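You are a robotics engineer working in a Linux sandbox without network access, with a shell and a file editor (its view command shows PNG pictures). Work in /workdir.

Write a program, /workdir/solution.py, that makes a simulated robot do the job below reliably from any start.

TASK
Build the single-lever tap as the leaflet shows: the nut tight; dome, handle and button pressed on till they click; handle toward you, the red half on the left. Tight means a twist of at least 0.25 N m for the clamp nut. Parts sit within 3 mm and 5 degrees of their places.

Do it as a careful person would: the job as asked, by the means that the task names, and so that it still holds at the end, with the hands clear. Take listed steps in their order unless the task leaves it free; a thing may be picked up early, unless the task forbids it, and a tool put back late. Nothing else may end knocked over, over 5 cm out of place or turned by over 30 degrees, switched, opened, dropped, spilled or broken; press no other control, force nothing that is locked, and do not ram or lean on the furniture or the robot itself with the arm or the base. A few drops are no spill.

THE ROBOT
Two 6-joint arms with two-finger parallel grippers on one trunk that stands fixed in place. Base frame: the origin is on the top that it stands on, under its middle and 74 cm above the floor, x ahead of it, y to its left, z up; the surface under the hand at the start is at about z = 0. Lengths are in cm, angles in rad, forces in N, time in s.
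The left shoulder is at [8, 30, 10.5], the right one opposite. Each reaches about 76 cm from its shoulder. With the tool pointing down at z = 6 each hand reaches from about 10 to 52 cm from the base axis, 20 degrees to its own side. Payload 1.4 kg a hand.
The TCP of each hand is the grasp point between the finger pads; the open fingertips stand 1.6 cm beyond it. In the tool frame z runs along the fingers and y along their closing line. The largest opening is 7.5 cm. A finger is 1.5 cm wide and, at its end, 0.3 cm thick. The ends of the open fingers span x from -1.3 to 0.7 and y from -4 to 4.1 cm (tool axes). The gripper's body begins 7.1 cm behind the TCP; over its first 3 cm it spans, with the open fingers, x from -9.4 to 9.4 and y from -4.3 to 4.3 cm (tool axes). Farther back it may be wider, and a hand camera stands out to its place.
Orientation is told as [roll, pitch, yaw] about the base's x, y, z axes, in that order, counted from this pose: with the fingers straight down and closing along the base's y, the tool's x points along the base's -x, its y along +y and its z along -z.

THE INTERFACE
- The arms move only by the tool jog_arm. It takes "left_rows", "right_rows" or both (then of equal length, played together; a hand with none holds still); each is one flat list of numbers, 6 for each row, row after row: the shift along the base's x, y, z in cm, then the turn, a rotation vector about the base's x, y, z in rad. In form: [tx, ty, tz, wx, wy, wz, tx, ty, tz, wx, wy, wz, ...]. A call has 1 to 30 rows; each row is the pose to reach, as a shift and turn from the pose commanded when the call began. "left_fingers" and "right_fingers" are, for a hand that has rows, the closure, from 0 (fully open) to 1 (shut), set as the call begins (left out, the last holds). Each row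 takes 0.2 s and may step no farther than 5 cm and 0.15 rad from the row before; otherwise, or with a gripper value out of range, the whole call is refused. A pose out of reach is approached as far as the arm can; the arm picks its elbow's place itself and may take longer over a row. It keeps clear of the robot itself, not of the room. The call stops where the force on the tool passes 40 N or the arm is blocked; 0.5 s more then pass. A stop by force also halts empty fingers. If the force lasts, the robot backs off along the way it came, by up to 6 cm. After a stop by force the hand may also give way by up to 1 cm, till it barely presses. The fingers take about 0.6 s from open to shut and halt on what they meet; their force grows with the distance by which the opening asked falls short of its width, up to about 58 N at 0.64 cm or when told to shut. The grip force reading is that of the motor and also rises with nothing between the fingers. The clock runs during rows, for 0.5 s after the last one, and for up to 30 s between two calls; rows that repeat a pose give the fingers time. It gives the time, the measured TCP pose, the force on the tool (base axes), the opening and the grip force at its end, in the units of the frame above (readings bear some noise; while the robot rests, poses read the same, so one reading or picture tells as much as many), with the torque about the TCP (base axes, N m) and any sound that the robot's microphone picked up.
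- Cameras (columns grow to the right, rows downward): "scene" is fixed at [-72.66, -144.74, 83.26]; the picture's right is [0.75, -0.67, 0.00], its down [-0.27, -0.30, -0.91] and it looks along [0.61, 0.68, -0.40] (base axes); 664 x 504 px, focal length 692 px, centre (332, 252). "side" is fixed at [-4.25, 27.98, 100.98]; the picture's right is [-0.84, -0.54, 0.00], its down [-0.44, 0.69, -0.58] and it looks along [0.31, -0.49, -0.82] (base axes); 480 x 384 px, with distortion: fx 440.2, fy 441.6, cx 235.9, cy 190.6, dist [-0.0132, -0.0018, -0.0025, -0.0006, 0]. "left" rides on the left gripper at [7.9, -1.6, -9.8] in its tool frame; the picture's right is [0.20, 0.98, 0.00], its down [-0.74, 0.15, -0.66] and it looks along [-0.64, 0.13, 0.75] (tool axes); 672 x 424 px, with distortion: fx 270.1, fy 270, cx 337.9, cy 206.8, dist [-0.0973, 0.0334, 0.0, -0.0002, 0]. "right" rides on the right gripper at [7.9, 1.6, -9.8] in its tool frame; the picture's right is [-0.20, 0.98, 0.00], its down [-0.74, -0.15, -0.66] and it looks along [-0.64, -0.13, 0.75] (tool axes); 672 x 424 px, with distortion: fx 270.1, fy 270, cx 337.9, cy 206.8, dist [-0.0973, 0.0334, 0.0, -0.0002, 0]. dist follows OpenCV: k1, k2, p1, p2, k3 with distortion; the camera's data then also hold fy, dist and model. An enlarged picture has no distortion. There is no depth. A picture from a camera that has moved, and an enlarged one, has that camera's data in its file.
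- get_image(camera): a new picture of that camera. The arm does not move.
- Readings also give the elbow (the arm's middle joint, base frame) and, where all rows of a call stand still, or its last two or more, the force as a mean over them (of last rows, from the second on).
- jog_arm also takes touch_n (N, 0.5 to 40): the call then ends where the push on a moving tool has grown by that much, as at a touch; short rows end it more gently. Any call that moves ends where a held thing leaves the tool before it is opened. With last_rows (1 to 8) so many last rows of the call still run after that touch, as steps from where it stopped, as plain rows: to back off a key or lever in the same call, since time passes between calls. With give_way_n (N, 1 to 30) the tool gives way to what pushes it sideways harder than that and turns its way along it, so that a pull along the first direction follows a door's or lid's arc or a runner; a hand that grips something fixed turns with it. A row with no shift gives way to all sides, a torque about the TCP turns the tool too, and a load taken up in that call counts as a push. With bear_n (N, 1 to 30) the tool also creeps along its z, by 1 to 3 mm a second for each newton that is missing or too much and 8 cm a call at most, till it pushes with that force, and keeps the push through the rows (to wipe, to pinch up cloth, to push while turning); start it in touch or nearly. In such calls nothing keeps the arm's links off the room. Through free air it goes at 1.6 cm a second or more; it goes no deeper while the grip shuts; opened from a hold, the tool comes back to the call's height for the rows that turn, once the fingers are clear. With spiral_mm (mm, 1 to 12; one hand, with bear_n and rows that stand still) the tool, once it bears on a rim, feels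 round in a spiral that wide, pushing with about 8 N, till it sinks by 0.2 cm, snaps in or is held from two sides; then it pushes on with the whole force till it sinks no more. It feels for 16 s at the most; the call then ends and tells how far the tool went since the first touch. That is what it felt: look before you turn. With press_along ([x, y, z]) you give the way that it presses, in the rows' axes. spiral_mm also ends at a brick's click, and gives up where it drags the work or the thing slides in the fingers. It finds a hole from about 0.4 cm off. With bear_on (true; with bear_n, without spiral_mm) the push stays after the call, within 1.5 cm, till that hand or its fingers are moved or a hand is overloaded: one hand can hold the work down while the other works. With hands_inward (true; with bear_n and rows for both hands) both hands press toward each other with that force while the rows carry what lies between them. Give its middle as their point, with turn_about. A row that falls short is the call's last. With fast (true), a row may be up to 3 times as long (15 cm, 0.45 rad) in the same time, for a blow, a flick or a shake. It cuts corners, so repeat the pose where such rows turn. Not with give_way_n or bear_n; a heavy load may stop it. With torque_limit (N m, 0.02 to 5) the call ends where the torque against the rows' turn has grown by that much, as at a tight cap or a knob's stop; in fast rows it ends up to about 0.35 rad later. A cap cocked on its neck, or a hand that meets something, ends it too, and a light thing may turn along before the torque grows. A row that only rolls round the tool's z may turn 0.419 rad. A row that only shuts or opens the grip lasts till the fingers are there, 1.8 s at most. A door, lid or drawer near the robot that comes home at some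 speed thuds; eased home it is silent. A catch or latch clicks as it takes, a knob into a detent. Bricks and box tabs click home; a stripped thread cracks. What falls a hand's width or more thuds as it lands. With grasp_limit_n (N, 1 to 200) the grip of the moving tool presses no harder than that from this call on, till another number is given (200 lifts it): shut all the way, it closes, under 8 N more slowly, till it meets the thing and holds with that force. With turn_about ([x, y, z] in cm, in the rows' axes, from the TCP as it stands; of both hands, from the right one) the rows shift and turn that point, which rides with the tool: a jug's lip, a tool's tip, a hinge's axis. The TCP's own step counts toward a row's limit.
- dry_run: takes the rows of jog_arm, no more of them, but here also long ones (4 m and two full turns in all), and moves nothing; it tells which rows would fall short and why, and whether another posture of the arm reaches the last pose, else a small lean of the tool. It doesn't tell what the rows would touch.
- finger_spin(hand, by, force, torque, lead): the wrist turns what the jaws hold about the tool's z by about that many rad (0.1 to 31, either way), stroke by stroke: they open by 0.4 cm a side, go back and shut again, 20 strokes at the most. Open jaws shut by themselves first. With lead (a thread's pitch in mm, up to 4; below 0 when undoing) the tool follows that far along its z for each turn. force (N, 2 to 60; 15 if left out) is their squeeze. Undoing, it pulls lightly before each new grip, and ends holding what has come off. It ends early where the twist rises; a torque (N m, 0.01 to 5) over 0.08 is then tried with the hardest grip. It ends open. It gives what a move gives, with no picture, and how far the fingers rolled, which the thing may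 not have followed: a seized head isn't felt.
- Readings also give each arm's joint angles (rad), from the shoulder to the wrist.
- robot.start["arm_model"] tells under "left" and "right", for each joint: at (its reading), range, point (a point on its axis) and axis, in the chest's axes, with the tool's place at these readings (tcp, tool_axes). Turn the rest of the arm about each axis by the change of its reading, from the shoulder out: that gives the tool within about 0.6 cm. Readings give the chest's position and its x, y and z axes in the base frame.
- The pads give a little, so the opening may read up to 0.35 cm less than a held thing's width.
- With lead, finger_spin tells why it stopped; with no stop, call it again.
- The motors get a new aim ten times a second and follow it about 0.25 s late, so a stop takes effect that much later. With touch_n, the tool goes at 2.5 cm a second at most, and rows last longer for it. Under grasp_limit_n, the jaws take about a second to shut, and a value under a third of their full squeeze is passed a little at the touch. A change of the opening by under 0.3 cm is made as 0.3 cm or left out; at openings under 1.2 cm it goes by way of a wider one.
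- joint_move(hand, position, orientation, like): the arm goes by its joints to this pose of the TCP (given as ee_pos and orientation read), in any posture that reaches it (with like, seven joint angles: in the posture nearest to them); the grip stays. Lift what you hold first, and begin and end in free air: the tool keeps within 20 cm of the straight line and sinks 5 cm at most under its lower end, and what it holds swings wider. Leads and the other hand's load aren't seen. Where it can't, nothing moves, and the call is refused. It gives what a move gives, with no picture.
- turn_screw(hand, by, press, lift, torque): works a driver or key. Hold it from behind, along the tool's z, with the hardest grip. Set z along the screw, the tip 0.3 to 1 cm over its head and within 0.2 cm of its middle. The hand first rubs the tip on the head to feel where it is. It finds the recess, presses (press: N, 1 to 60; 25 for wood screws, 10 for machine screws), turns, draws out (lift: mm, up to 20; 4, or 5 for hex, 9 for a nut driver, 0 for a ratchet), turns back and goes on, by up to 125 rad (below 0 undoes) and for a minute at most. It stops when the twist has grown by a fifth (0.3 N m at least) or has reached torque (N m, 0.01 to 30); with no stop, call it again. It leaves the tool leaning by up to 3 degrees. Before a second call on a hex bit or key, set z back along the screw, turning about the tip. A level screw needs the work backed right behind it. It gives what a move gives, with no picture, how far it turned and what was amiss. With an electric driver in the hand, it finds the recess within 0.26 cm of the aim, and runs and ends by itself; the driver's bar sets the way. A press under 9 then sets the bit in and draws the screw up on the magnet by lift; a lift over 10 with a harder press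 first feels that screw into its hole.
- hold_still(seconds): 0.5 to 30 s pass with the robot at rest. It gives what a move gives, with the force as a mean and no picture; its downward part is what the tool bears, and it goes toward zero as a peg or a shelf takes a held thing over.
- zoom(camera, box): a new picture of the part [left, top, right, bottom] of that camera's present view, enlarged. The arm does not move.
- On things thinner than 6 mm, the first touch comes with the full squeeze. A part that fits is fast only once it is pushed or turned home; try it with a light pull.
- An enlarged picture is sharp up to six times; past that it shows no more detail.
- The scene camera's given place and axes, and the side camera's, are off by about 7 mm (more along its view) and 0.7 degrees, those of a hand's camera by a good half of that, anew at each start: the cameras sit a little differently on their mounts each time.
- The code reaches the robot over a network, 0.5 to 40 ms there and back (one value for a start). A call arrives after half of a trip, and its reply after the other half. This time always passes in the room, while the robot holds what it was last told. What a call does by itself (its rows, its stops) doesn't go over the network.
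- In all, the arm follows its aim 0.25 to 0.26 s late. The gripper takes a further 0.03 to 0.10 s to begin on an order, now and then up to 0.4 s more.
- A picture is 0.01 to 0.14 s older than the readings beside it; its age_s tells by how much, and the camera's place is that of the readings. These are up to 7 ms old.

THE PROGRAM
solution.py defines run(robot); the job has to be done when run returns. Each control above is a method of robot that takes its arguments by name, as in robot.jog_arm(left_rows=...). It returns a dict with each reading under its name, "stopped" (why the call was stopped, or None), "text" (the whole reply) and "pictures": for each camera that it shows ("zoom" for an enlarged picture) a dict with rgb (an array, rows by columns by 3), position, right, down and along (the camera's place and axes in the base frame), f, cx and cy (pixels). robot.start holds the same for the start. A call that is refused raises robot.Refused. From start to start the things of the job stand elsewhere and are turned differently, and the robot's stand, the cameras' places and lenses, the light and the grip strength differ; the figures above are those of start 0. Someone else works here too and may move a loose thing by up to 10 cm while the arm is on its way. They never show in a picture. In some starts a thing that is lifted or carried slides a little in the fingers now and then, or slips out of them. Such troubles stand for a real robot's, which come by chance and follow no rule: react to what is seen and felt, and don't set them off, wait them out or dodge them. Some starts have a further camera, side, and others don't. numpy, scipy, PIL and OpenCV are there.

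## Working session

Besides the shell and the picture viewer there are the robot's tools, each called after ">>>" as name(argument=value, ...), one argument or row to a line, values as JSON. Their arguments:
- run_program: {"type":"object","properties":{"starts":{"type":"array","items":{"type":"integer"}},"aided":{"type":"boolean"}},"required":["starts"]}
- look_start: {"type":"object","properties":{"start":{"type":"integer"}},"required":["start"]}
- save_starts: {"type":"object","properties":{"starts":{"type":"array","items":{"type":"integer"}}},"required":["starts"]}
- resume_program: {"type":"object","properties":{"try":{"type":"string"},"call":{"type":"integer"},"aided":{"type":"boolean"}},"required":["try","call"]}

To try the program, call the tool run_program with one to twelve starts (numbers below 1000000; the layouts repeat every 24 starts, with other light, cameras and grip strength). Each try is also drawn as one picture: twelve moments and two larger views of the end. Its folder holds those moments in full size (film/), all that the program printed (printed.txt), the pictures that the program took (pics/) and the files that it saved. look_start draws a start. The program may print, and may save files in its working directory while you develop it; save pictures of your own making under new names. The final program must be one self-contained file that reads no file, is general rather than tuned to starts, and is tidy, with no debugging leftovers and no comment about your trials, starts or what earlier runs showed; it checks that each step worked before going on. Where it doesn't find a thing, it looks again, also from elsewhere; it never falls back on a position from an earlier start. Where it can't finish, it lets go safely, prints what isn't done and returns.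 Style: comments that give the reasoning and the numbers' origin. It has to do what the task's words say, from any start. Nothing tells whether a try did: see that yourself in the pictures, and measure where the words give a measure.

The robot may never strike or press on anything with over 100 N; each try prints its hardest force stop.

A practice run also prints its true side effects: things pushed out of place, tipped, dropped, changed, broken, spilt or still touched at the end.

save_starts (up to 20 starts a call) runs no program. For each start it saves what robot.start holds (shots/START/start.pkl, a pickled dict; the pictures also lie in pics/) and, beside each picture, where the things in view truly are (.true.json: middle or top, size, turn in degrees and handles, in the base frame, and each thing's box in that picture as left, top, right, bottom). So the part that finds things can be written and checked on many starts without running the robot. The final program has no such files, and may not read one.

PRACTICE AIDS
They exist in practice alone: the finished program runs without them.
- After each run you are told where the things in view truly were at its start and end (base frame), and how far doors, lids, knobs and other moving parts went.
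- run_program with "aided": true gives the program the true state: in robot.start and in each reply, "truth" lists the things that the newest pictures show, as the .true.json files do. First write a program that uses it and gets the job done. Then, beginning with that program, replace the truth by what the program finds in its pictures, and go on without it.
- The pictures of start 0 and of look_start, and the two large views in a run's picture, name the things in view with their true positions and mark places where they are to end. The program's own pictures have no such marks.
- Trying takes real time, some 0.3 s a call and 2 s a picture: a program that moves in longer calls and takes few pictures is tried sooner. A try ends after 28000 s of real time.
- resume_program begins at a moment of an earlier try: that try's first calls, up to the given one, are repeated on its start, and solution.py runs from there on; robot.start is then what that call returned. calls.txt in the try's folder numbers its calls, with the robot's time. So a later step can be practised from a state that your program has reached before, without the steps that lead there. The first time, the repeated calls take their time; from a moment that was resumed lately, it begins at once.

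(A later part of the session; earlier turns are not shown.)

```bash
cd /workdir; ls runs/046_start4122/film | head -20; ls runs/046_start4122/pics | awk -F_ '$1>=205 && $1<=224'; ls runs/046_start4122 | grep -E "^o11[3-9]"; cat exp/dev.py | head -80
```

```text
00_0s.png
01_36s.png
02_75s.png
03_129s.png
04_183s.png
05_267s.png
06_374s.png
07_521s.png
08_689s.png
09_865s.png
10_1022s.png
11_1151s.png
209_right.json
209_right.png
210_zoom.json
210_zoom.png
213_zoom.json
213_zoom.png
220_zoom.json
220_zoom.png
222_zoom.json
222_zoom.png
223_zoom.json
223_zoom.png
o113_204_spout.jpg
o114_207_scan.jpg
o115_208_glidering.jpg
o116_211_glidering.jpg
o117_220_scan.jpg
o118_221_glidering.jpg
o119_222_scan.jpg
import pickle, os, time, sys, json, glob
np.set_printoptions(precision=2,suppress=True,linewidth=200)
START=int(os.getcwd().split('start')[-1].split('_')[0]) if 'start' in os.getcwd() else 0
_out=open('out.txt','w'); _S={'n':0,'k':0,'cell':None}
def say(*a):
    c=_S['cell']; print('[%d %.0fs]'%(_S['n'],c.readings['clock'] if c else 0),*a,file=_out,flush=True)
def g6(d): return np.r_[d[:3],np.degrees(d[3:])].round(2)
_call=Cell.call
def call(self,name,**k):
    _S['cell']=self; r=_call(self,name,**k); _S['n']+=1
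    if 'truth' in r: _S['truth']=r['truth']
    extra=[l for l in r['text'].splitlines() if not l.startswith(('left_','right_','chest','clock','left joints','right joints'))]
    if extra and name not in('zoom','get_image','dry_run'): say('  TEXT',name,' | '.join(extra)[:300])
    return r
Cell.call=call
def overlay(view,bodies,tag):
    im=view.rgb.copy()
    for sh,T in bodies:
        e=view.edge_points(sh,T,4)
        for (u,v) in e['uv']:
            im[int(v+.5),int(u+.5)]=(255,0,255)
    _S['k']+=1; cv2.imwrite('o%03d_%03d_%s.jpg'%(_S['k'],_S['n'],tag),im[...,::-1],[cv2.IMWRITE_JPEG_QUALITY,92])
def logged(name,show):
    f=globals()[name]
    def g(*a,**k):
        r=f(*a,**k); show(r,*a,**k); return r
    globals()[name]=g
def keep(view,sh,f,name,text=''):
    say('   fit',name,'score %.2f n %d surprise %.0f'%(f.score,f.count,f.surprise),g6(gap(f.T,f.prior)),text,'o%d'%(_S['k']+1))
    overlay(view,[(sh,f.T)],name.replace(' ',''))
def miss(kind,T):
    c=lambda T: apply(T,(7.6,0,4.5)) if kind=='spout' else apply(T,(7,0,0)) if kind=='peg board' else T[:3,3]
    L=[true_pose_of(t) for t in saved_truth(START) if KINDS[t['name']]==kind]
    if not L: return 0,0
    B=min(L,key=lambda B:norm(c(B)-c(T)))
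    if kind=='spout' and abs(B[2,2])<.5: return norm((c(B)-c(T))[:2]),math.degrees(tilt_of(T)-tilt_of(B))
    return norm((c(B)-c(T))[:2]),math.degrees(wrap(math.atan2(T[1,0],T[0,0])-math.atan2(B[1,0],B[0,0])))
_search=search; _S['quiet']=0
def search(view,shape,poses,covariance,others=(),keep_=2,**k):
    f=_search(view,shape,poses,covariance,others,k.get('keep',keep_))
    if not _S['quiet']: keep(view,shape,f,next((k[0] for k,s in _shapes.items() if s is shape),'tap'))
    return f
def quiet(name):
    f=globals()[name]
    def g(*a,**k):
        _S['quiet']+=1
        try: return f(*a,**k)
        finally: _S['quiet']-=1
    globals()[name]=g
quiet('examine'); quiet('check_known'); quiet('search_by_hub')
logged('search_by_hub',lambda f,view,kind,*a: keep(view,shape_of(kind),f,kind))
logged('rated',lambda f,sight,kind,fit,*a: hasattr(f,'view') and keep(f.view,shape_of(kind),f,kind,'col %.2f share %.2f EX q %.2f range %.0f off %.1f yaw %.0f'%(f.colour,f.share,f.quality,norm(f.T[:3,3]-f.view.eye),*miss(kind,f.T))))
logged('offers',lambda r,cell,arm,sight,kind,rests,bar: r and say('   offers',kind,['%.2f/%.2f off %.0f'%(f.quality,f.colour,miss(kind,f.T)[0]) for f in r]))
def _known(r,cell,arm,sight): _S['sight']=sight
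logged('check_known',_known)
def _scan(r,cell,arm,*a,**k):
    v=_S['sight'].view; b=v.blockers; v.blockers=b[:2]
    overlay(v,[(sh,v.T@A) for sh,A in b[2:]],'scan')
    say('SCAN',arm.name,arm.read_angles(),'missing',[t.kind for t in cell.things if not t.sure],'o%d'%_S['k'])
logged('scan',_scan)
KINDS={'base ring':'base ring','glide ring':'glide ring','tap spout':'spout','tap cartridge':'cartridge','clamp nut':'nut','dome cover':'dome','tap handle':'handle','red and blue button':'button','single-lever tap leaflet':'leaflet','peg board':'peg board','ribbed board':'ribbed board'}
def true_pose_of(t):
    k=KINDS[t['name']]; c=np.array(t['centre']); yaw=math.radians(t['yaw'])
    if k=='leaflet': return flat_pose(c[0],c[1],0,yaw)@flat_pose(0,-9.65,0,-math.pi/2)
    if k=='peg board': return flat_pose(c[0],c[1],0,yaw)@flat_pose(7,0,0,math.pi)
    if k=='ribbed board': return flat_pose(c[0],c[1],0,yaw)
    R=rot([0,0,yaw-math.pi/2])
    if k=='spout':
        R=R@rot([0,math.radians(t['tilt']),0]); return pose(R,c-R@[7.6,0,4.5])
    if k=='handle': c=c-R@[3.1,0,0]
    return pose(R,(c[0],c[1],t['foot_top_z'][0]))
def saved_truth(s):
    T={}
    for f in glob.glob(f'/workdir/shots/{s%24}/pics/*.true.json'):
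        for t in json.load(open(f))['things']: T[(t['name'],tuple(t['centre']))]=t
    return list(T.values())
def show_truth(name=''):
    for t in _S.get('truth',[]):
        if name in t['name']: say('   TRUE',t['name'],t['centre'],'yaw',t['yaw'],'tilt',t['tilt'],t['foot_top_z'])
import io
```

```bash
cd /workdir; for s in 4026 4050 4074 4098 4146; do echo "#### $s"; awk '/CHECKPOINT p4/{f=1} f' runs/046_start$s/out.txt | grep -E "plan|GRIP|gripped|steady|SETBACK|RESULT|place|located" | cut -c1-170 | head -32; done
```

```text
#### 4026
[162 292s] plan glide ring left cost 8.0 final lean 0.95 open 7.3 at [71.62  8.9 ] target [ 0.    0.    8.14 -1.83]
[162 292s] plan glide ring left cost 8.0 final lean 0.95 open 7.3 at [71.62  8.9 ] target [ 0.    0.    8.14 -1.83]
[166 304s] located glide ring off 0.41 [71.56  8.49  1.61]
[166 304s] plan glide ring left cost 8.3 final lean 0.95 open 7.3 at [71.56  8.49] target [ 0.    0.    8.14 -1.83]
[166 304s] GRIP glide ring left cost 8.3 final lean 0.95 open 7.3 at [71.56  8.49] target [ 0.    0.    8.14 -1.83]
[168 310s]   steady [-0.38  0.27 -0.72 -0.18  1.43 -0.1 ]
[169 310s] located glide ring off 0.21 [71.58  8.7   1.59]
[170 313s]   steady [ 0.03 -0.03  0.17 -0.1   0.   -0.  ]
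[171 315s]   steady [-0.05 -0.06 -0.   -0.13  0.02 -0.05]
[172 318s]   steady [ 0.12  0.04  0.24  0.04 -0.37  0.11]
[173 321s]   steady [-0.18  0.01 -0.41 -0.23  0.3  -0.21]
[174 324s]   steady [ 0.12  0.06  0.43 -0.03 -0.18  0.16]
[175 325s] gripped True 5.16 51.9 [ 0.27  1.09  0.79  0.28  1.35 -0.19] [ 0.04 -0.02  0.4  -0.13 -0.11  0.15]
[176 329s]   steady [-0.03  0.02 -0.33  0.2   0.03 -0.17]
[181 336s]   steady [-0.04 -0.13  0.08  0.01  0.01  0.02]
[183 340s]   steady [ 0.07  0.12 -0.02 -0.06  0.09  0.07]
[185 342s]   steady [ 0.04 -0.06  0.    0.1  -0.07 -0.05]
[187 345s]   steady [-0.03  0.09 -0.02  0.23  0.23  0.02]
[189 348s]   steady [ 0.03 -0.12  0.05 -0.18 -0.1  -0.12]
[191 351s]   steady [-0.11  0.13 -0.14  0.02  0.01  0.21]
[198 362s] RESULT advance glide ring True whim 0.0 cpu 46
#### 4050
[237 384s] plan glide ring left cost 8.5 final lean 0.95 open 7.3 at [71.64  9.05] target [ 0.    0.    8.14 -1.83]
[237 384s] plan glide ring left cost 8.5 final lean 0.95 open 7.3 at [71.64  9.05] target [ 0.    0.    8.14 -1.83]
[241 395s] located glide ring off 0.10 [71.51  8.71  1.59]
[241 395s] plan glide ring left cost 8.7 final lean 0.95 open 7.3 at [71.51  8.71] target [ 0.    0.    8.14 -1.83]
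[241 395s] GRIP glide ring left cost 8.7 final lean 0.95 open 7.3 at [71.51  8.71] target [ 0.    0.    8.14 -1.83]
[243 402s]   steady [-0.44  0.27 -0.59 -0.26  1.41 -0.29]
[244 402s] located glide ring off 0.13 [71.58  8.82  1.6 ]
[245 405s]   steady [ 0.07  0.04  0.18 -0.09 -0.18 -0.05]
[246 407s]   steady [ 0.02 -0.01  0.06  0.02  0.23  0.28]
[247 411s]   steady [-0.04 -0.07 -0.13 -0.01  0.26  0.12]
[248 413s]   steady [-0.07 -0.05 -0.38 -0.01  0.26  0.12]
[249 416s]   steady [ 0.16  0.07  0.77 -0.11 -0.62 -0.07]
[253 418s] SETBACK the fingers met something on their way to the glide ring
[253 418s] plan glide ring left cost 11.1 final lean 0.91 open 7.3 at [71.58  8.82] target [ 0.    0.    8.14 -2.09]
[253 418s] plan glide ring left cost 11.2 final lean 0.91 open 7.3 at [71.58  8.82] target [ 0.    0.    8.14 -2.09]
[256 422s] located glide ring off 0.17 [71.62  8.91  1.6 ]
[256 422s] plan glide ring left cost 10.8 final lean 0.91 open 7.3 at [71.62  8.91] target [ 0.    0.    8.14 -2.09]
[256 422s] GRIP glide ring left cost 10.8 final lean 0.91 open 7.3 at [71.62  8.91] target [ 0.    0.    8.14 -2.09]
[258 428s]   steady [-0.02  0.14 -0.31  0.29  0.37 -0.35]
[259 428s] located glide ring off 0.01 [71.62  8.9   1.61]
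[260 431s]   steady [-0.01 -0.07  0.39 -0.1  -0.44  0.23]
[261 434s]   steady [ 0.09  0.01  0.27  0.02 -0.3  -0.03]
[262 436s]   steady [-0.07  0.09 -0.55  0.16  0.49  0.17]
[263 439s]   steady [ 0.01 -0.13  0.29 -0.12 -0.13 -0.08]
[264 442s]   steady [ 0.08  0.03  0.14 -0.24 -0.33  0.05]
[265 444s]   steady [ 0.   -0.04  0.07 -0.1  -0.14 -0.21]
[266 446s] gripped True 5.19 51.5 [0.34 1.12 0.69 0.38 1.69 0.05] [ 0.02 -0.    0.23 -0.07 -0.39 -0.08]
[267 450s]   steady [-0.05 -0.05  0.06  0.21  0.04 -0.24]
[272 457s]   steady [-0.13  0.08 -0.13  0.17  0.34  0.13]
[274 460s]   steady [ 0.15 -0.09  0.21 -0.25 -0.28 -0.08]
[276 463s]   steady [-0.    0.11  0.03  0.02 -0.04  0.01]
[278 466s]   steady [ 0.05 -0.01 -0.01  0.18  0.29  0.1 ]
#### 4074
[188 324s] plan glide ring left cost 6.9 final lean 0.95 open 7.3 at [71.58  8.71] target [ 0.    0.    8.14 -1.83]
[188 324s] plan glide ring left cost 6.9 final lean 0.95 open 7.3 at [71.58  8.71] target [ 0.    0.    8.14 -1.83]
[192 336s] located glide ring off 0.11 [71.54  8.66  1.59]
[192 336s] plan glide ring left cost 8.7 final lean 0.95 open 7.3 at [71.54  8.66] target [ 0.    0.    8.14 -1.83]
[192 336s] GRIP glide ring left cost 8.7 final lean 0.95 open 7.3 at [71.54  8.66] target [ 0.    0.    8.14 -1.83]
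[194 342s]   steady [-0.19  0.1  -0.06 -0.08  0.95 -0.08]
[195 342s] located glide ring off 0.04 [71.54  8.7   1.6 ]
[196 345s]   steady [-0.15  0.09 -0.73  0.22  0.33 -0.09]
[197 348s]   steady [ 0.02 -0.03  0.21 -0.25 -0.17  0.01]
[198 351s]   steady [-0.01 -0.    0.1   0.05  0.04  0.2 ]
[199 354s]   steady [0.05 0.05 0.11 0.04 0.05 0.08]
[200 356s] gripped True 5.2 51.0 [ 0.28  1.08  0.81  0.28  1.39 -0.17] [-0.03  0.02  0.03  0.14  0.19  0.19]
[201 360s]   steady [-0.05  0.1   0.14  0.17  0.2   0.05]
[206 367s]   steady [-0.07 -0.14 -0.04 -0.08  0.09  0.02]
[208 370s]   steady [ 0.11  0.05  0.13  0.04 -0.14 -0.06]
[210 373s]   steady [-0.01 -0.04 -0.15 -0.   -0.06  0.03]
[214 381s]   steady [ 0.01  0.16 -0.12  0.11  0.28 -0.12]
[216 384s]   steady [-0.02 -0.06  0.07 -0.03 -0.02  0.29]
[220 391s]   steady [-0.06  0.06 -0.11  0.03  0.11  0.02]
[222 394s]   steady [ 0.01  0.03  0.08  0.03 -0.12 -0.09]
[229 405s] RESULT advance glide ring True whim 0.0 cpu 54
#### 4098
[191 313s] plan glide ring left cost 8.6 final lean 0.95 open 7.3 at [71.75  9.12] target [ 0.    0.    8.14 -1.83]
[191 313s] plan glide ring left cost 8.6 final lean 0.95 open 7.3 at [71.75  9.12] target [ 0.    0.    8.14 -1.83]
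[195 324s] located glide ring off 0.08 [71.45  8.63  1.59]
[195 324s] plan glide ring left cost 8.8 final lean 0.95 open 7.3 at [71.45  8.63] target [ 0.    0.    8.14 -1.83]
[195 324s] GRIP glide ring left cost 8.8 final lean 0.95 open 7.3 at [71.45  8.63] target [ 0.    0.    8.14 -1.83]
[197 330s]   steady [-0.29  0.1  -0.19 -0.12  0.94 -0.13]
[198 330s] located glide ring off 0.05 [71.48  8.66  1.6 ]
[199 333s]   steady [ 0.04  0.06  0.22 -0.09 -0.22 -0.07]
[200 336s]   steady [-0.03  0.08 -0.59  0.29  0.15  0.12]
[201 338s]   steady [ 0.1   0.03  0.3  -0.03  0.07 -0.09]
[202 342s]   steady [-0.13 -0.15  0.07 -0.05 -0.23 -0.02]
[203 344s]   steady [ 0.07  0.04  0.01 -0.03  0.21 -0.02]
[204 346s] gripped True 5.2 51.7 [ 0.29  1.08  0.81  0.27  1.42 -0.14] [ 0.08 -0.05  0.07 -0.17 -0.31 -0.13]
[205 350s]   steady [ 0.06  0.08 -0.07 -0.1   0.16 -0.  ]
[210 357s]   steady [-0.14 -0.   -0.17  0.16  0.22 -0.06]
[212 360s]   steady [ 0.05 -0.02  0.01  0.12  0.06 -0.03]
[214 363s]   steady [ 0.01  0.06 -0.03  0.03 -0.12  0.19]
[218 371s]   steady [ 0.05 -0.02  0.08 -0.08  0.05 -0.13]
[222 378s]   steady [-0.05 -0.02 -0.15  0.07 -0.04  0.01]
[224 381s]   steady [ 0.02 -0.04 -0.02  0.06  0.23 -0.12]
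[226 384s]   steady [-0.12 -0.01  0.23  0.07 -0.23  0.07]
[228 387s]   steady [ 0.13  0.11 -0.12  0.05  0.22 -0.03]
[230 390s]   steady [ 0.08 -0.05  0.06 -0.11 -0.31  0.11]
[234 397s]   steady [-0.08  0.03 -0.11  0.14  0.3  -0.06]
[236 400s]   steady [ 0.05 -0.01  0.   -0.05  0.16 -0.09]
[238 403s]   steady [-0.02  0.01 -0.02  0.06 -0.06 -0.03]
[242 410s]   steady [ 0.    0.09  0.08 -0.02 -0.08  0.04]
[244 413s]   steady [-0.03 -0.08  0.08 -0.2  -0.12  0.03]
[246 416s]   steady [ 0.07 -0.03  0.06 -0.03  0.06  0.02]
[248 419s]   steady [-0.08 -0.05 -0.11  0.15  0.15  0.02]
[252 426s]   steady [ 0.11  0.02 -0.03 -0.01  0.01 -0.07]
[254 429s]   steady [-0.03  0.05  0.02  0.11  0.07  0.21]
#### 4146
[204 347s] plan glide ring left cost 8.2 final lean 0.95 open 7.3 at [71.61  8.81] target [ 0.    0.    8.14 -1.83]
[204 347s] plan glide ring left cost 8.2 final lean 0.95 open 7.3 at [71.61  8.81] target [ 0.    0.    8.14 -1.83]
[208 359s] located glide ring off 0.07 [71.57  8.75  1.61]
[208 359s] plan glide ring left cost 6.6 final lean 0.95 open 7.3 at [71.57  8.75] target [ 0.    0.    8.14 -1.83]
[208 359s] GRIP glide ring left cost 6.6 final lean 0.95 open 7.3 at [71.57  8.75] target [ 0.    0.    8.14 -1.83]
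[210 364s]   steady [-0.33  0.2  -0.25 -0.2   1.04 -0.26]
[211 364s] located glide ring off 0.08 [71.55  8.83  1.59]
[212 368s]   steady [-0.13  0.08 -0.44  0.14  0.38  0.14]
[213 370s]   steady [ 0.14 -0.02  0.17 -0.16 -0.1  -0.03]
[214 373s]   steady [-0.09  0.02  0.03  0.14  0.19 -0.01]
[215 376s]   steady [-0.11 -0.01 -0.32  0.09  0.1  -0.01]
[216 379s]   steady [0.02 0.   0.1  0.25 0.   0.16]
[217 380s] gripped True 5.19 51.5 [ 0.29  1.07  0.81  0.28  1.41 -0.15] [-0.06  0.03  0.25  0.2   0.16  0.08]
[218 384s]   steady [ 0.07 -0.03  0.48 -0.04 -0.26  0.08]
[223 392s]   steady [-0.1   0.02 -0.32  0.21  0.27 -0.12]
[225 395s]   steady [ 0.05  0.02  0.05 -0.01 -0.15  0.09]
[229 403s]   steady [ 0.02 -0.05 -0.03 -0.05  0.01 -0.1 ]
[231 406s]   steady [-0.06  0.11 -0.02  0.26  0.28  0.02]
[233 409s]   steady [ 0.07  0.02 -0.03  0.02 -0.05 -0.18]
[237 417s]   steady [ 0.01  0.04 -0.11  0.12  0.15  0.21]
[239 420s]   steady [-0.1  -0.09  0.13 -0.26  0.09  0.04]
[241 423s]   steady [ 0.06 -0.03  0.08  0.05 -0.33 -0.05]
[243 426s]   steady [ 0.03  0.04 -0.18  0.25  0.17  0.09]
[245 428s]   steady [ 0.06  0.02 -0.04 -0.05  0.03  0.01]
[249 436s]   steady [ 0.07 -0.    0.12 -0.17  0.01 -0.07]
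[253 443s]   steady [-0.08  0.02 -0.19  0.29  0.11  0.03]
[255 446s]   steady [-0.02 -0.01  0.11 -0.04 -0.04  0.02]
[259 454s]   steady [ 0.15 -0.01  0.12 -0.14 -0.32  0.04]
[263 462s]   steady [-0.13  0.02 -0.09  0.15  0.11 -0.12]
[265 465s]   steady [-0.02 -0.02 -0.03 -0.22  0.19 -0.09]
[267 468s]   steady [-0.01 -0.    0.02  0.2   0.1  -0.07]
[270 471s] SETBACK the glide ring doesn't slide on
```

```bash
cd /workdir; python tools/ov.py 046 2 1.0 4122:115 4122:116 4122:117 4122:118; sed -n 1,109p src/c_parts.py; sed -n 1,132p src/e_space.py
```

```text
# ---------------------------------------------------------------- the things
# All sizes are measured from enlarged pictures of the parts. Each part has its origin in the
# middle of its underside, z up, and x toward the front of the finished tap.
BOARD_TOP, BODY_TOP, BODY_FLOOR = 1.8, 10.3, 8.0
# The tube's straight part is cut into lengths, so that those before a lens show while the rest lies behind it.
SPOUT_PATH = [(2.3, 2.24), (3.0, 2.24), *np.linspace((3.81, 2.25), (15.06, 7.76), 7), (15.47, 7.87), (15.9, 7.85),
              (16.29, 7.68), (16.6, 7.38), (16.79, 7.01), (17.27, 5.64)]
LEVER = pose(rot([0, -0.252, 0]), (0, 0, 0.957))
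# These stand far out from their axis.
LEVERED = ("spout", "handle")
# The leaflet is an A3 sheet that leans back on a stand.
SHEET = pose(rot([0, -0.47, 0]), (0, 0, 0.1))


def shoulder(r, z, width, height, n):
    return [(r - width + width * math.cos(a), z - height + height * math.sin(a))
            for a in np.linspace(0, math.pi / 2, n)]


def pieces_of(kind, n):
    """The pieces of one thing, with n sides to a circle."""
    if kind == "base ring":
        return [washer(2.15, 2.9, 1.1, 0.085, 0.055, CHROME, n)]
    if kind == "glide ring":
        return [washer(2.15, 2.765, 0.41, 0.08, 0.05, WHITE, n)]
    if kind == "spout":
        return [washer(2.15, 2.75, 4.755, 0.12, 0.05, CHROME, n), pipe(SPOUT_PATH, 1.055, CHROME, n // 2)]
    if kind == "cartridge":
        return [lathe([(0, 0), (1.74, 0), (1.74, 3.4), (1.2, 3.4), (1.2, 4.6), (0, 4.6)],
                      [BLUE, BLUE, BLUE, WHITE, WHITE], n),
                block((-0.45, -0.45, 4.4), (0.45, 0.45, 6.0), WHITE, 0.05),
                block((1.6, -0.25, 0.2), (2.01, 0.25, 3.27), YELLOW)]
    if kind == "nut":
        return [lathe([(2.1, 0), (2.4, 0), (2.4, 2.545), (2.345, 2.6), (1.295, 2.6), (1.295, 2.2),
                       (2.1, 2.2), (2.1, 0)], BRASS, n)]
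    if kind == "dome":
        return [lathe([(2.45, 0), (2.75, 0)] + shoulder(2.75, 3.63, 0.78, 0.78, 5)
                      + [(1.35, 3.63), (1.35, 3.2), (2.45, 2.9), (2.45, 0)], CHROME, n)]
    if kind == "handle":
        return [lathe([(0, 0.135), (2.25, 0.135)] + shoulder(2.25, 1.98, 0.29, 0.29, 4)
                      + [(0.39, 1.98), (0.39, 2.48), (0.29, 2.575), (0, 2.575)], CHROME, n),
                moved(rounded_bar(1.5, 8.69, 0.875, 0.345, CHROME), LEVER)]
    if kind == "button":
        # Seen from the front (+x), the left is -y.
        halves = np.where(np.arange(n) < n // 2, BLUE, RED)
        profile = [(0, 0.85), (0.41, 0.85), (0.41, 0.15), (0.56, 0), (1, 0), (1, 0.9), (0.9, 1), (0, 1)]
        return [lathe(profile, np.tile(halves, (7, 1)), n)]
    if kind == "tap":
        profile = [(0, 1.3), (2.1, 1.3), (2.1, BOARD_TOP), (2.1, 3.9), (2.1, 4.1), (2.1, 7.31), (2.1, 7.51),
                   (2.1, BODY_TOP - 0.075), (2.025, BODY_TOP), (1.88, BODY_TOP), (1.79, BODY_TOP - 0.09),
                   (1.79, BODY_FLOOR), (0, BODY_FLOOR)]
        return [lathe(profile, [HIDDEN, WOOD, BRASS, BLACK, BRASS, BLACK] + [BRASS] * 5 + [HIDDEN], n),
                block((-5.5, -7, 0), (5.5, 7, BOARD_TOP), WOOD, 0.1)]
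    if kind == "peg board":
        return [block((-4, -4.5, 0), (18, 4.5, 1.2), WOOD), lathe([(0, 1), (1.9, 1), (1.9, 5.8), (0, 5.8)], WOOD, n)]
    if kind == "ribbed board":
        return [block((-8.5, -3.5, 0), (8.5, 3.5, 0.8), WOOD)] + [
            block((x - 0.4, -3.3, 0.5), (x + 0.4, 3.3, 1.6), WOOD) for x in (-5.7, -3.3, 3.3, 5.7)]
    if kind == "leaflet":
        frames = [((-0.1, y - 0.03, 1), (0.01, y + 0.03, 27)) for y in range(-20, 21, 10)]
        frames += [((-0.1, -20, z - 0.03), (0.01, 20, z + 0.03)) for z in np.linspace(1, 27, 4)]
        return [moved(block(lo, hi, PAPER), SHEET) for lo, hi in [((-0.3, -21, 0), (0, 21, 29.7)), *frames]]
    raise KeyError(kind)


_shapes = {}


def shape_of(kind, n=48):
    if (kind, n) not in _shapes:
        _shapes[kind, n] = Shape(*pieces_of(kind, n))
    return _shapes[kind, n]


# ------------------------------------------------------------ the robot's bulk
# A finger's sections from the tip back, in tool axes: z, x from and to, inner and outer face.
# They are fitted to the fingers' outlines in the hand cameras.
FINGER = [(1.6, -0.36, 0.58, 0.02, 0.27), (1.35, -0.62, 0.65, 0.0, 0.3), (0.0, -1.82, 0.65, 0.01, 0.54),
          (-1.2, -2.89, 0.67, 0.08, 0.75), (-2.6, -4.16, 0.7, 0.17, 1.31), (-4.0, -5.42, 0.71, 0.25, 1.89),
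          (-5.4, -7.8, 0.6, 0.32, 2.56), (-6.5, -9.4, 0.6, 0.32, 2.6)]
TIP = FINGER[0][0]


def finger(opening, side, grow=0.0, count=len(FINGER)):
    rings = []
    for k, (z, x0, x1, inner, outer) in enumerate(FINGER[:count]):
        y0, y1 = sorted((side * (opening / 2 + inner - grow), side * (opening / 2 + outer + grow)))
        z += grow * (k == 0)
        rings.insert(0, np.array([(x0 - grow, y0, z), (x1 + grow, y0, z), (x1 + grow, y1, z), (x0 - grow, y1, z)]))
    ends = [r.mean(0) + 1e-3 * (r - r.mean(0)) for r in (rings[0], rings[-1])]
    return loft([ends[0]] + rings + [ends[1]], [HIDDEN] + [BLACK] * count)


def rod(a, b, radius, n=8):
    z = unit(np.subtract(b, a))
    x = unit(np.cross(z, [0.3, 0.5, 0.8]))
    length = norm(np.subtract(b, a))
    return moved(lathe([(0, 0), (radius, 0), (radius, length), (0, length)], BLACK, n),
                 pose(np.stack([x, np.cross(z, x), z], 1), a))


def hand_pieces(opening, grow=0.0):
    return [finger(opening, 1, grow), finger(opening, -1, grow),
            block((-9.4 - grow, -6.2 - grow, -8.0), (1.6 + grow, 6.2 + grow, -6.5), BLACK),
            rod((-4.4, 0, -9), (-4.4, 0, -20), 3.0 + grow)]


# The camera mast between the arms: foot, then the pole that leans back.
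MAST = [((0, 0, 0), (0, 0, 9), 4.8), ((0, 0, 9), (-16, 0, 55), 2.2), ((-16, 0, 55), (-14, 0, 80), 2.2)]
# ----------------------------------------------------------------- free space
# A solid is (pose, half sizes, whether it is round about its z, radius of a skin round it).
def cuboid(lo, hi, T=np.eye(4)):
    return T @ pose(p=np.add(lo, hi) / 2), np.subtract(hi, lo) / 2, False, 0.0


def drum(r, z0, z1, bore=-1e3):
    return pose(p=(0, 0, (z0 + z1) / 2)), np.array([r, bore, (z1 - z0) / 2]), True, 0.0


def capsule(a, b, r):
    z = unit(np.subtract(b, a))
    x = unit(np.cross(z, [0.3, 0.5, 0.8]))
    T = pose(np.stack([x, np.cross(z, x), z], 1), np.add(a, b) / 2)
    return T, np.array([0, 0, norm(np.subtract(b, a)) / 2]), False, r


TUBE = [(x, 0, z) for x, z in (SPOUT_PATH[k] for k in (1, 2, -7, -4, -1))]
# The tube's straight part rises by 0.46 rad.
TUBE_AXES = rot([0, -0.46, 0])
SOLIDS = {
    "base ring": [drum(2.9, 0, 1.1, bore=2.15)],
    "glide ring": [drum(2.76, 0, 0.4, bore=2.15)],
    "spout": [drum(2.75, 0, 4.76)] + [capsule(a, b, 1.05) for a, b in zip(TUBE, TUBE[1:])],
    "cartridge": [drum(1.75, 0, 3.4), drum(1.2, 0, 4.6), drum(0.64, 0, 6.0),
                  cuboid((1.6, -0.25, 0.2), (2.01, 0.25, 3.27))],
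    "nut": [drum(2.4, 0, 2.6)],
    "dome": [drum(2.75, 0, 3.63)],
    "handle": [drum(2.25, 0, 1.98), drum(0.4, 0, 2.57), cuboid((1.5, -0.87, -0.34), (8.69, 0.87, 0.34), LEVER)],
    "button": [drum(1, 0, 1)],
    "tap": [cuboid((-5.5, -7, 0), (5.5, 7, BOARD_TOP)), cuboid((-1.3, -9.4, 0), (1.3, 9.4, 0.6)),
            drum(2.1, 0, BODY_TOP)],
    "peg board": [cuboid((-4, -4.5, 0), (18, 4.5, 1.2)), drum(1.9, 0, 5.8)],
    "ribbed board": [cuboid((-8.5, -3.5, 0), (8.5, 3.5, 0.8))]
    + [cuboid((x - 0.4, -3.3, 0), (x + 0.4, 3.3, 1.6)) for x in (-5.7, -3.3, 3.3, 5.7)],
    # The sheet with 1 cm to spare, and the stand behind it.
    "leaflet": [cuboid((-3, -22, 0), (1, 22, 30.7), SHEET), cuboid((-20, -22, 0), (-6, 22, 13))],
}


def solids_at(kind, T):
    return [(T @ A, *rest) for A, *rest in SOLIDS[kind]]


class Space:
    """Distances from balls (x, y, z, radius) to a set of solids."""

    def __init__(self, solids):
        poses, half, self.round, skin = (np.array(column) for column in zip(*solids))
        self.axes, self.places = poses[:, :3, :3].astype(np.float32), poses[:, :3, 3].astype(np.float32)
        self.half, self.skin = half.astype(np.float32), skin.astype(np.float32)

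    def distance(self, P):
        flat, best = P.reshape(-1, 3).astype(np.float32), np.inf
        for axes, place, half, is_round, skin in zip(self.axes, self.places, self.half, self.round, self.skin):
            x, y, z = np.abs(axes.T @ (flat - place).T)
            if is_round:
                x = y = np.sqrt(x * x + y * y)
            x, y, z = x - half[0], (half[1] - y if is_round else y - half[1]), z - half[2]
            outside = np.sqrt(np.maximum(x, 0) ** 2 + np.maximum(y, 0) ** 2 + np.maximum(z, 0) ** 2)
            best = np.minimum(best, outside + np.minimum(np.maximum(np.maximum(x, y), z), 0) - skin)
        return best.reshape(P.shape[:-1])

    def clearance(self, balls):
        return (self.distance(balls[..., :3]) - balls[..., 3]).min(-1)


def finger_balls(opening):
    """Balls that fill the fingers; they grow toward the palm, where the hand's place is less sure."""
    table, balls = np.array(FINGER[::-1]), []
    for z in (1.45, 0.9, 0.2, -0.7, -1.8, -3.2, -4.7, -6.2):
        x0, x1, inner, outer = (np.interp(z, table[:, 0], table[:, k]) for k in (1, 2, 3, 4))
        r, spare = (outer - inner) / 2, 0.08 * (1.45 - z)
        for x in np.linspace(x0 + r, x1 - r, int((x1 - x0) / (0.45 + 1.5 * r)) + 2):
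            balls += [(x, side * (opening / 2 + inner + r + spare), z, r + spare) for side in (1, -1)]
    return np.array(balls)


# Palm, gripper motor, camera bracket and camera, from the robot's description and its pictures.
PALM_BALLS = np.array([(x, y, -8.7, 1.9) for x in (-7.8, -5.2, -2.7, -0.2) for y in (-4.2, -1.4, 1.4, 4.2)]
                      + [(-4.4, 0, -12.5, 3.6), (4.3, 0, -11.8, 1.6), (8.6, -1.3, -10.6, 2.3), (8.6, 1.3, -10.6, 2.3)])


def hand_balls(opening):
    return np.concatenate([finger_balls(opening), PALM_BALLS])


def part_balls(kind, T):
    points = apply(T, shape_of(kind, 12).vertices)
    if kind in ("spout", "handle"):
        points = np.concatenate([points[::3], apply(T, shape_of(kind, 12).surface_points(1.6)[0])])
    _, first = np.unique(np.round(points / 1.2), axis=0, return_index=True)
    return np.c_[points[first], np.full(len(first), 0.1)]


def carried(T, balls):
    """Balls given in tool axes, for tool poses (..., 4, 4)."""
    P = balls[:, :3] @ np.swapaxes(T[..., :3, :3], -1, -2) + T[..., None, :3, 3]
    return np.concatenate([P, np.broadcast_to(balls[:, 3:], P.shape[:-1] + (1,))], -1)


def link_balls(points):
    """Balls along an arm's links, from the points of Kinematics.chain."""
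    rows = [(0, 1, 0.35, 4.5), (0, 1, 0.7, 4.5), (1, 2, 0, 5.2), (1, 2, 0.25, 4.8), (1, 2, 0.5, 4.3),
            (1, 2, 0.75, 4.3), (2, 3, 0, 4.8), (3, 4, 0, 4.2), (3, 4, 0.7, 3.8)]
    a, b, t, r = (np.array(column) for column in zip(*rows))
    P = points[..., a, :] * (1 - t[:, None]) + points[..., b, :] * t[:, None]
    return np.concatenate([P, np.broadcast_to(r[:, None], P.shape[:-1] + (1,))], -1)


def arm_rods(arm, q):
    """Rods (from, to, radius) round an arm's links, its wrist motors and its hand camera."""
    T, (shoulder, elbow, wrist, centre, motor) = arm.chain(q)
    return [(np.append(arm.kin.base, 0), shoulder, 4.5), (shoulder, elbow, 4.0), (elbow, wrist, 4.5),
            (wrist, centre, 3.5), (centre, motor, 3.3), (apply(T, (-2, 0, -13)), apply(T, (8.8, 0, -10.6)), 1.0),
            (apply(T, (8.8, -1.7, -10.8)), apply(T, (8.8, 1.7, -10.8)), 1.8)]


def plate_zone(kin):
    """The rod round an arm's plate that the robot won't enter: 4.1 cm by dry runs, and 0.8 for the commands' play."""
    return np.append(kin.base - (0, 7.3), 2.9), np.append(kin.base + (0, 7.3), 2.9), 4.9


def own_clearance(kin, q, balls):
    """How far the tool's balls stay from the arm's own foot, upper arm and plate, by the robot's own readings."""
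    T, points = kin.chain(q)
    shoulder, balls, best = points[..., 0, :], carried(T, balls), np.inf
    for a, b, r in ((np.append(kin.base, 0), shoulder, 5.0), (shoulder, points[..., 1, :], 3.5), plate_zone(kin)):
        d, to = (b - a)[..., None, :], balls[..., :3] - a[..., None, :]
        t = np.clip((to * d).sum(-1, keepdims=True) / (d * d).sum(-1, keepdims=True), 0, 1)
        best = np.minimum(best, (np.linalg.norm(to - t * d, axis=-1) - r - balls[..., 3]).min(-1))
    return best
```

View /tmp/m.png

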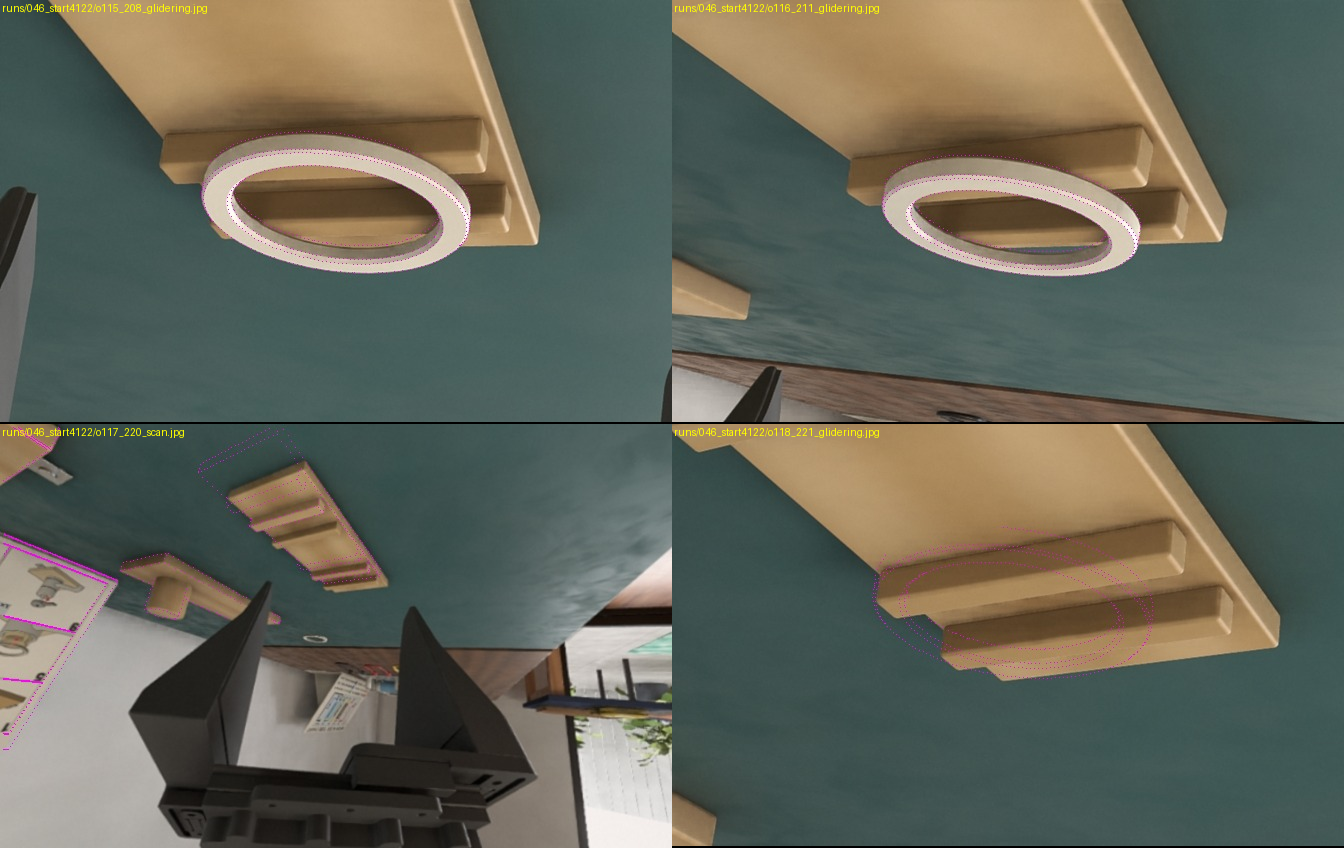

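```bash
cd /workdir; cp solution.py /tmp/dev_short_c18.py; cat > solution.py <<'E'
import numpy as np, cv2
def show(r, tag):
    print(tag, 'open', r['left_opening'], 'grip', r['left_grasp_force'], 'pos', r['left_ee_pos'], 'ori', r['left_orientation'], 'F', r['left_ft_force'])
    for t in r.get('truth', []):
        if 'glide' in t['name'] or 'ribbed' in t['name']:
            print('   ', t['name'], t['centre'], t['yaw'], t['tilt'], t['foot_top_z'])
def run(robot):
    show(robot.start, 'start')
    r = robot.zoom(camera='left', box=[220, 90, 460, 241]); show(r, 'zoom')
    cv2.imwrite('z0.png', r['pictures']['zoom']['rgb'][..., ::-1])
    for k, o in enumerate((6.6, 6.1, 5.7, 5.35, 5.0, 4.6, 0)):
        r = robot.jog_arm(left_rows=[0]*6*3, left_fingers=1-o/7.5)
        r = robot.zoom(camera='left', box=[220, 90, 460, 241]); show(r, 'ask %.2f' % o)
        cv2.imwrite('z%d.png' % (k+1), r['pictures']['zoom']['rgb'][..., ::-1])
E
```

```text
(no output)
```

>>> resume_program(
  try="046_start4122",
  call=215,
  aided=true,
)

```text
start 4122: the program crashed; ended at 377 s after 1 calls; force stops 0; side effects: none; picture: runs/047_start4122/film.png
truly, at the start (base frame, cm): base ring middle [43.5, -16.3, 0.6], turned -155.0 degrees; glide ring middle [71.4, 8.9, 1.8], turned -81.0 degrees; tap spout middle [42.8, 5.3, 2.6], turned -66.0 degrees; glide ring middle [62.6, 7.5, 1.8], turned -81.0 degrees; tap cartridge middle [29.5, -5.0, 3.0], turned -20.0 degrees; clamp nut middle [33.9, -17.8, 1.3], turned 102.0 degrees; dome cover middle [23.7, 5.5, 1.8], turned -140.0 degrees; tap handle middle [22.9, -18.3, 1.7], turned 158.0 degrees; red and blue button middle [18.2, 16.0, 0.5], turned -83.0 degrees; single-lever tap leaflet middle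 [46.1, -36.1, 13.3], turned 180.0 degrees; ribbed board middle [67.0, 8.2, 0.8], turned -171.0 degrees; peg board middle [74.5, -14.0, 2.9], turned -180.0 degrees
truly, at the end (base frame, cm): base ring middle [44.5, -7.0, 2.3], turned -67.0 degrees; glide ring middle [71.5, 8.9, 1.8], turned -81.0 degrees; tap spout middle [44.4, 0.6, 7.7], turned -180.0 degrees; glide ring middle [44.5, -7.0, 3.1], turned -55.0 degrees; tap cartridge middle [29.5, -5.0, 3.0], turned -20.0 degrees; clamp nut middle [33.9, -17.8, 1.3], turned 102.0 degrees; dome cover middle [23.7, 5.5, 1.8], turned -140.0 degrees; tap handle middle [22.9, -18.3, 1.7], turned 158.0 degrees; red and blue button middle [18.2, 16.0, 0.5], turned -83.0 degrees; ribbed board middle [67.0, 8.2, 0.8], turned -171.0 degrees; peg board middle [74.5, -14.0, 2.9], turned -180.0 degrees; single-lever tap leaflet middle [46.1, -36.1, 13.3], turned 180.0 degrees
start open 7.49 grip 0.1 pos [70.64, 9.0, 3.97] ori [0.061, -0.944, -0.558] F [-0.7, 0.2, -0.9]
    glide ring [71.5, 8.9, 1.8] -81.0 0 [1.6, 2.0]
    glide ring [44.5, -7.0, 3.1] -55.0 0 [2.9, 3.3]
    ribbed board [67.0, 8.2, 0.8] -171.0 0 [0.0, 1.6]
Traceback (most recent call last):
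  File "solution.py", line 9, in run
    r = robot.zoom(camera='left', box=[220, 90, 460, 241]); show(r, 'zoom')
                                                            ~~~~^^^^^^^^^^^
  File "solution.py", line 3, in show
    print(tag, 'open', r['left_opening'], 'grip', r['left_grasp_force'], 'pos', r['left_ee_pos'], 'ori', r['left_orientation'], 'F', r['left_ft_force'])
                       ~^^^^^^^^^^^^^^^^
KeyError: 'left_opening'
```

```bash
cd /workdir; cat > solution.py <<'E'
import numpy as np, cv2
def show(r, tag):
    if 'left_opening' in r: print(tag, 'open', r['left_opening'], 'grip', r['left_grasp_force'], 'pos', r['left_ee_pos'], 'ori', r['left_orientation'], 'F', r['left_ft_force'])
    else:
      for t in r.get('truth', []):
        if ('glide' in t['name'] and t['centre'][0]>60) or 'ribbed' in t['name']:
            print('   ', t['name'], t['centre'], t['yaw'], t['tilt'], t['foot_top_z'])
def run(robot):
    show(robot.start, 'start')
    r = robot.zoom(camera='left', box=[220, 130, 460, 281]); show(r, 'zoom')
    cv2.imwrite('z0.png', r['pictures']['zoom']['rgb'][..., ::-1])
    for k, o in enumerate((6.6, 6.1, 5.7, 5.35, 5.0, 4.6, 0)):
        r = robot.jog_arm(left_rows=[0]*6*3, left_fingers=1-o/7.5); show(r, 'ask %.2f' % o)
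        r = robot.zoom(camera='left', box=[220, 130, 460, 281]); show(r, 'ask %.2f' % o)
        cv2.imwrite('z%d.png' % (k+1), r['pictures']['zoom']['rgb'][..., ::-1])
E
```

```text
(no output)
```

>>> resume_program(
  try="046_start4122",
  call=215,
  aided=true,
)

```text
start 4122: the program ran to its end; ended at 385 s after 15 calls; force stops 0; side effects: ring board is still touched; tap glide0 is still touched; picture: runs/048_start4122/film.png
truly, at the start (base frame, cm): base ring middle [43.5, -16.3, 0.6], turned -155.0 degrees; glide ring middle [71.4, 8.9, 1.8], turned -81.0 degrees; tap spout middle [42.8, 5.3, 2.6], turned -66.0 degrees; glide ring middle [62.6, 7.5, 1.8], turned -81.0 degrees; tap cartridge middle [29.5, -5.0, 3.0], turned -20.0 degrees; clamp nut middle [33.9, -17.8, 1.3], turned 102.0 degrees; dome cover middle [23.7, 5.5, 1.8], turned -140.0 degrees; tap handle middle [22.9, -18.3, 1.7], turned 158.0 degrees; red and blue button middle [18.2, 16.0, 0.5], turned -83.0 degrees; single-lever tap leaflet middle [46.1, -36.1, 13.3], turned 180.0 degrees; ribbed board middle [67.0, 8.2, 0.8], turned -171.0 degrees; peg board middle [74.5, -14.0, 2.9], turned -180.0 degrees
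truly, at the end (base frame, cm): base ring middle [44.5, -7.0, 2.3], turned -67.0 degrees; glide ring middle [71.9, 8.8, 1.9], turned -88.0 degrees; tap spout middle [44.4, 0.6, 7.7], turned -180.0 degrees; glide ring middle [44.5, -7.0, 3.1], turned -55.0 degrees; tap cartridge middle [29.5, -5.0, 3.0], turned -20.0 degrees; clamp nut middle [33.9, -17.8, 1.3], turned 102.0 degrees; dome cover middle [23.7, 5.5, 1.8], turned -140.0 degrees; tap handle middle [22.9, -18.3, 1.7], turned 158.0 degrees; red and blue button middle [18.2, 16.0, 0.5], turned -83.0 degrees; ribbed board middle [67.1, 7.8, 0.8], turned -168.0 degrees; peg board middle [74.5, -14.0, 2.9], turned -180.0 degrees; single-lever tap leaflet middle [46.1, -36.1, 13.3], turned 180.0 degrees
start open 7.49 grip 0.1 pos [70.64, 9.0, 3.97] ori [0.061, -0.944, -0.558] F [-0.7, 0.2, -0.9]
    glide ring [71.5, 8.9, 1.8] -81.0 0 [1.6, 2.0]
    ribbed board [67.0, 8.2, 0.8] -171.0 0 [0.0, 1.6]
ask 6.60 open 6.58 grip 0.0 pos [70.8, 8.93, 4.35] ori [0.063, -0.949, -0.562] F [0.0, 0.2, 0.9]
    glide ring [71.5, 8.9, 1.8] -81.0 0 [1.6, 2.0]
    ribbed board [67.0, 8.2, 0.8] -171.0 0 [0.0, 1.6]
ask 6.10 open 6.09 grip 0.0 pos [70.8, 8.92, 3.87] ori [0.064, -0.95, -0.562] F [1.9, -0.7, 0.4]
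    glide ring [71.4, 8.9, 1.8] -81.0 0 [1.6, 2.0]
    ribbed board [67.0, 8.2, 0.8] -171.0 0 [0.0, 1.6]
ask 5.70 open 5.71 grip 0.1 pos [70.79, 8.97, 3.97] ori [0.064, -0.951, -0.564] F [2.3, -0.8, -0.2]
    glide ring [71.5, 8.9, 1.8] -80.0 0 [1.6, 2.0]
    ribbed board [67.0, 8.0, 0.8] -169.0 0 [0.0, 1.6]
ask 5.35 open 5.39 grip 0.0 pos [70.83, 8.95, 3.97] ori [0.068, -0.957, -0.565] F [1.4, -1.6, 0.8]
    glide ring [71.9, 8.9, 1.8] -86.0 0 [1.6, 2.0]
    ribbed board [67.1, 7.9, 0.8] -168.0 0 [0.0, 1.6]
ask 5.00 open 5.25 grip 15.3 pos [70.83, 8.88, 4.12] ori [0.064, -0.955, -0.564] F [7.3, -2.1, 0.6]
    glide ring [71.9, 8.8, 1.8] -88.0 0 [1.6, 2.0]
    ribbed board [67.1, 7.9, 0.8] -168.0 0 [0.0, 1.6]
ask 4.60 open 5.21 grip 40.1 pos [70.83, 8.91, 4.04] ori [0.064, -0.955, -0.562] F [2.3, -0.9, 0.7]
    glide ring [72.0, 8.8, 1.8] -88.0 0 [1.6, 2.0]
    ribbed board [67.1, 7.8, 0.8] -168.0 0 [0.0, 1.6]
ask 0.00 open 5.21 grip 51.3 pos [70.72, 8.78, 4.19] ori [0.063, -0.951, -0.563] F [6.4, -0.9, -0.1]
    glide ring [71.9, 8.8, 1.9] -88.0 0 [1.7, 2.2]
    ribbed board [67.1, 7.8, 0.8] -168.0 0 [0.0, 1.6]
```

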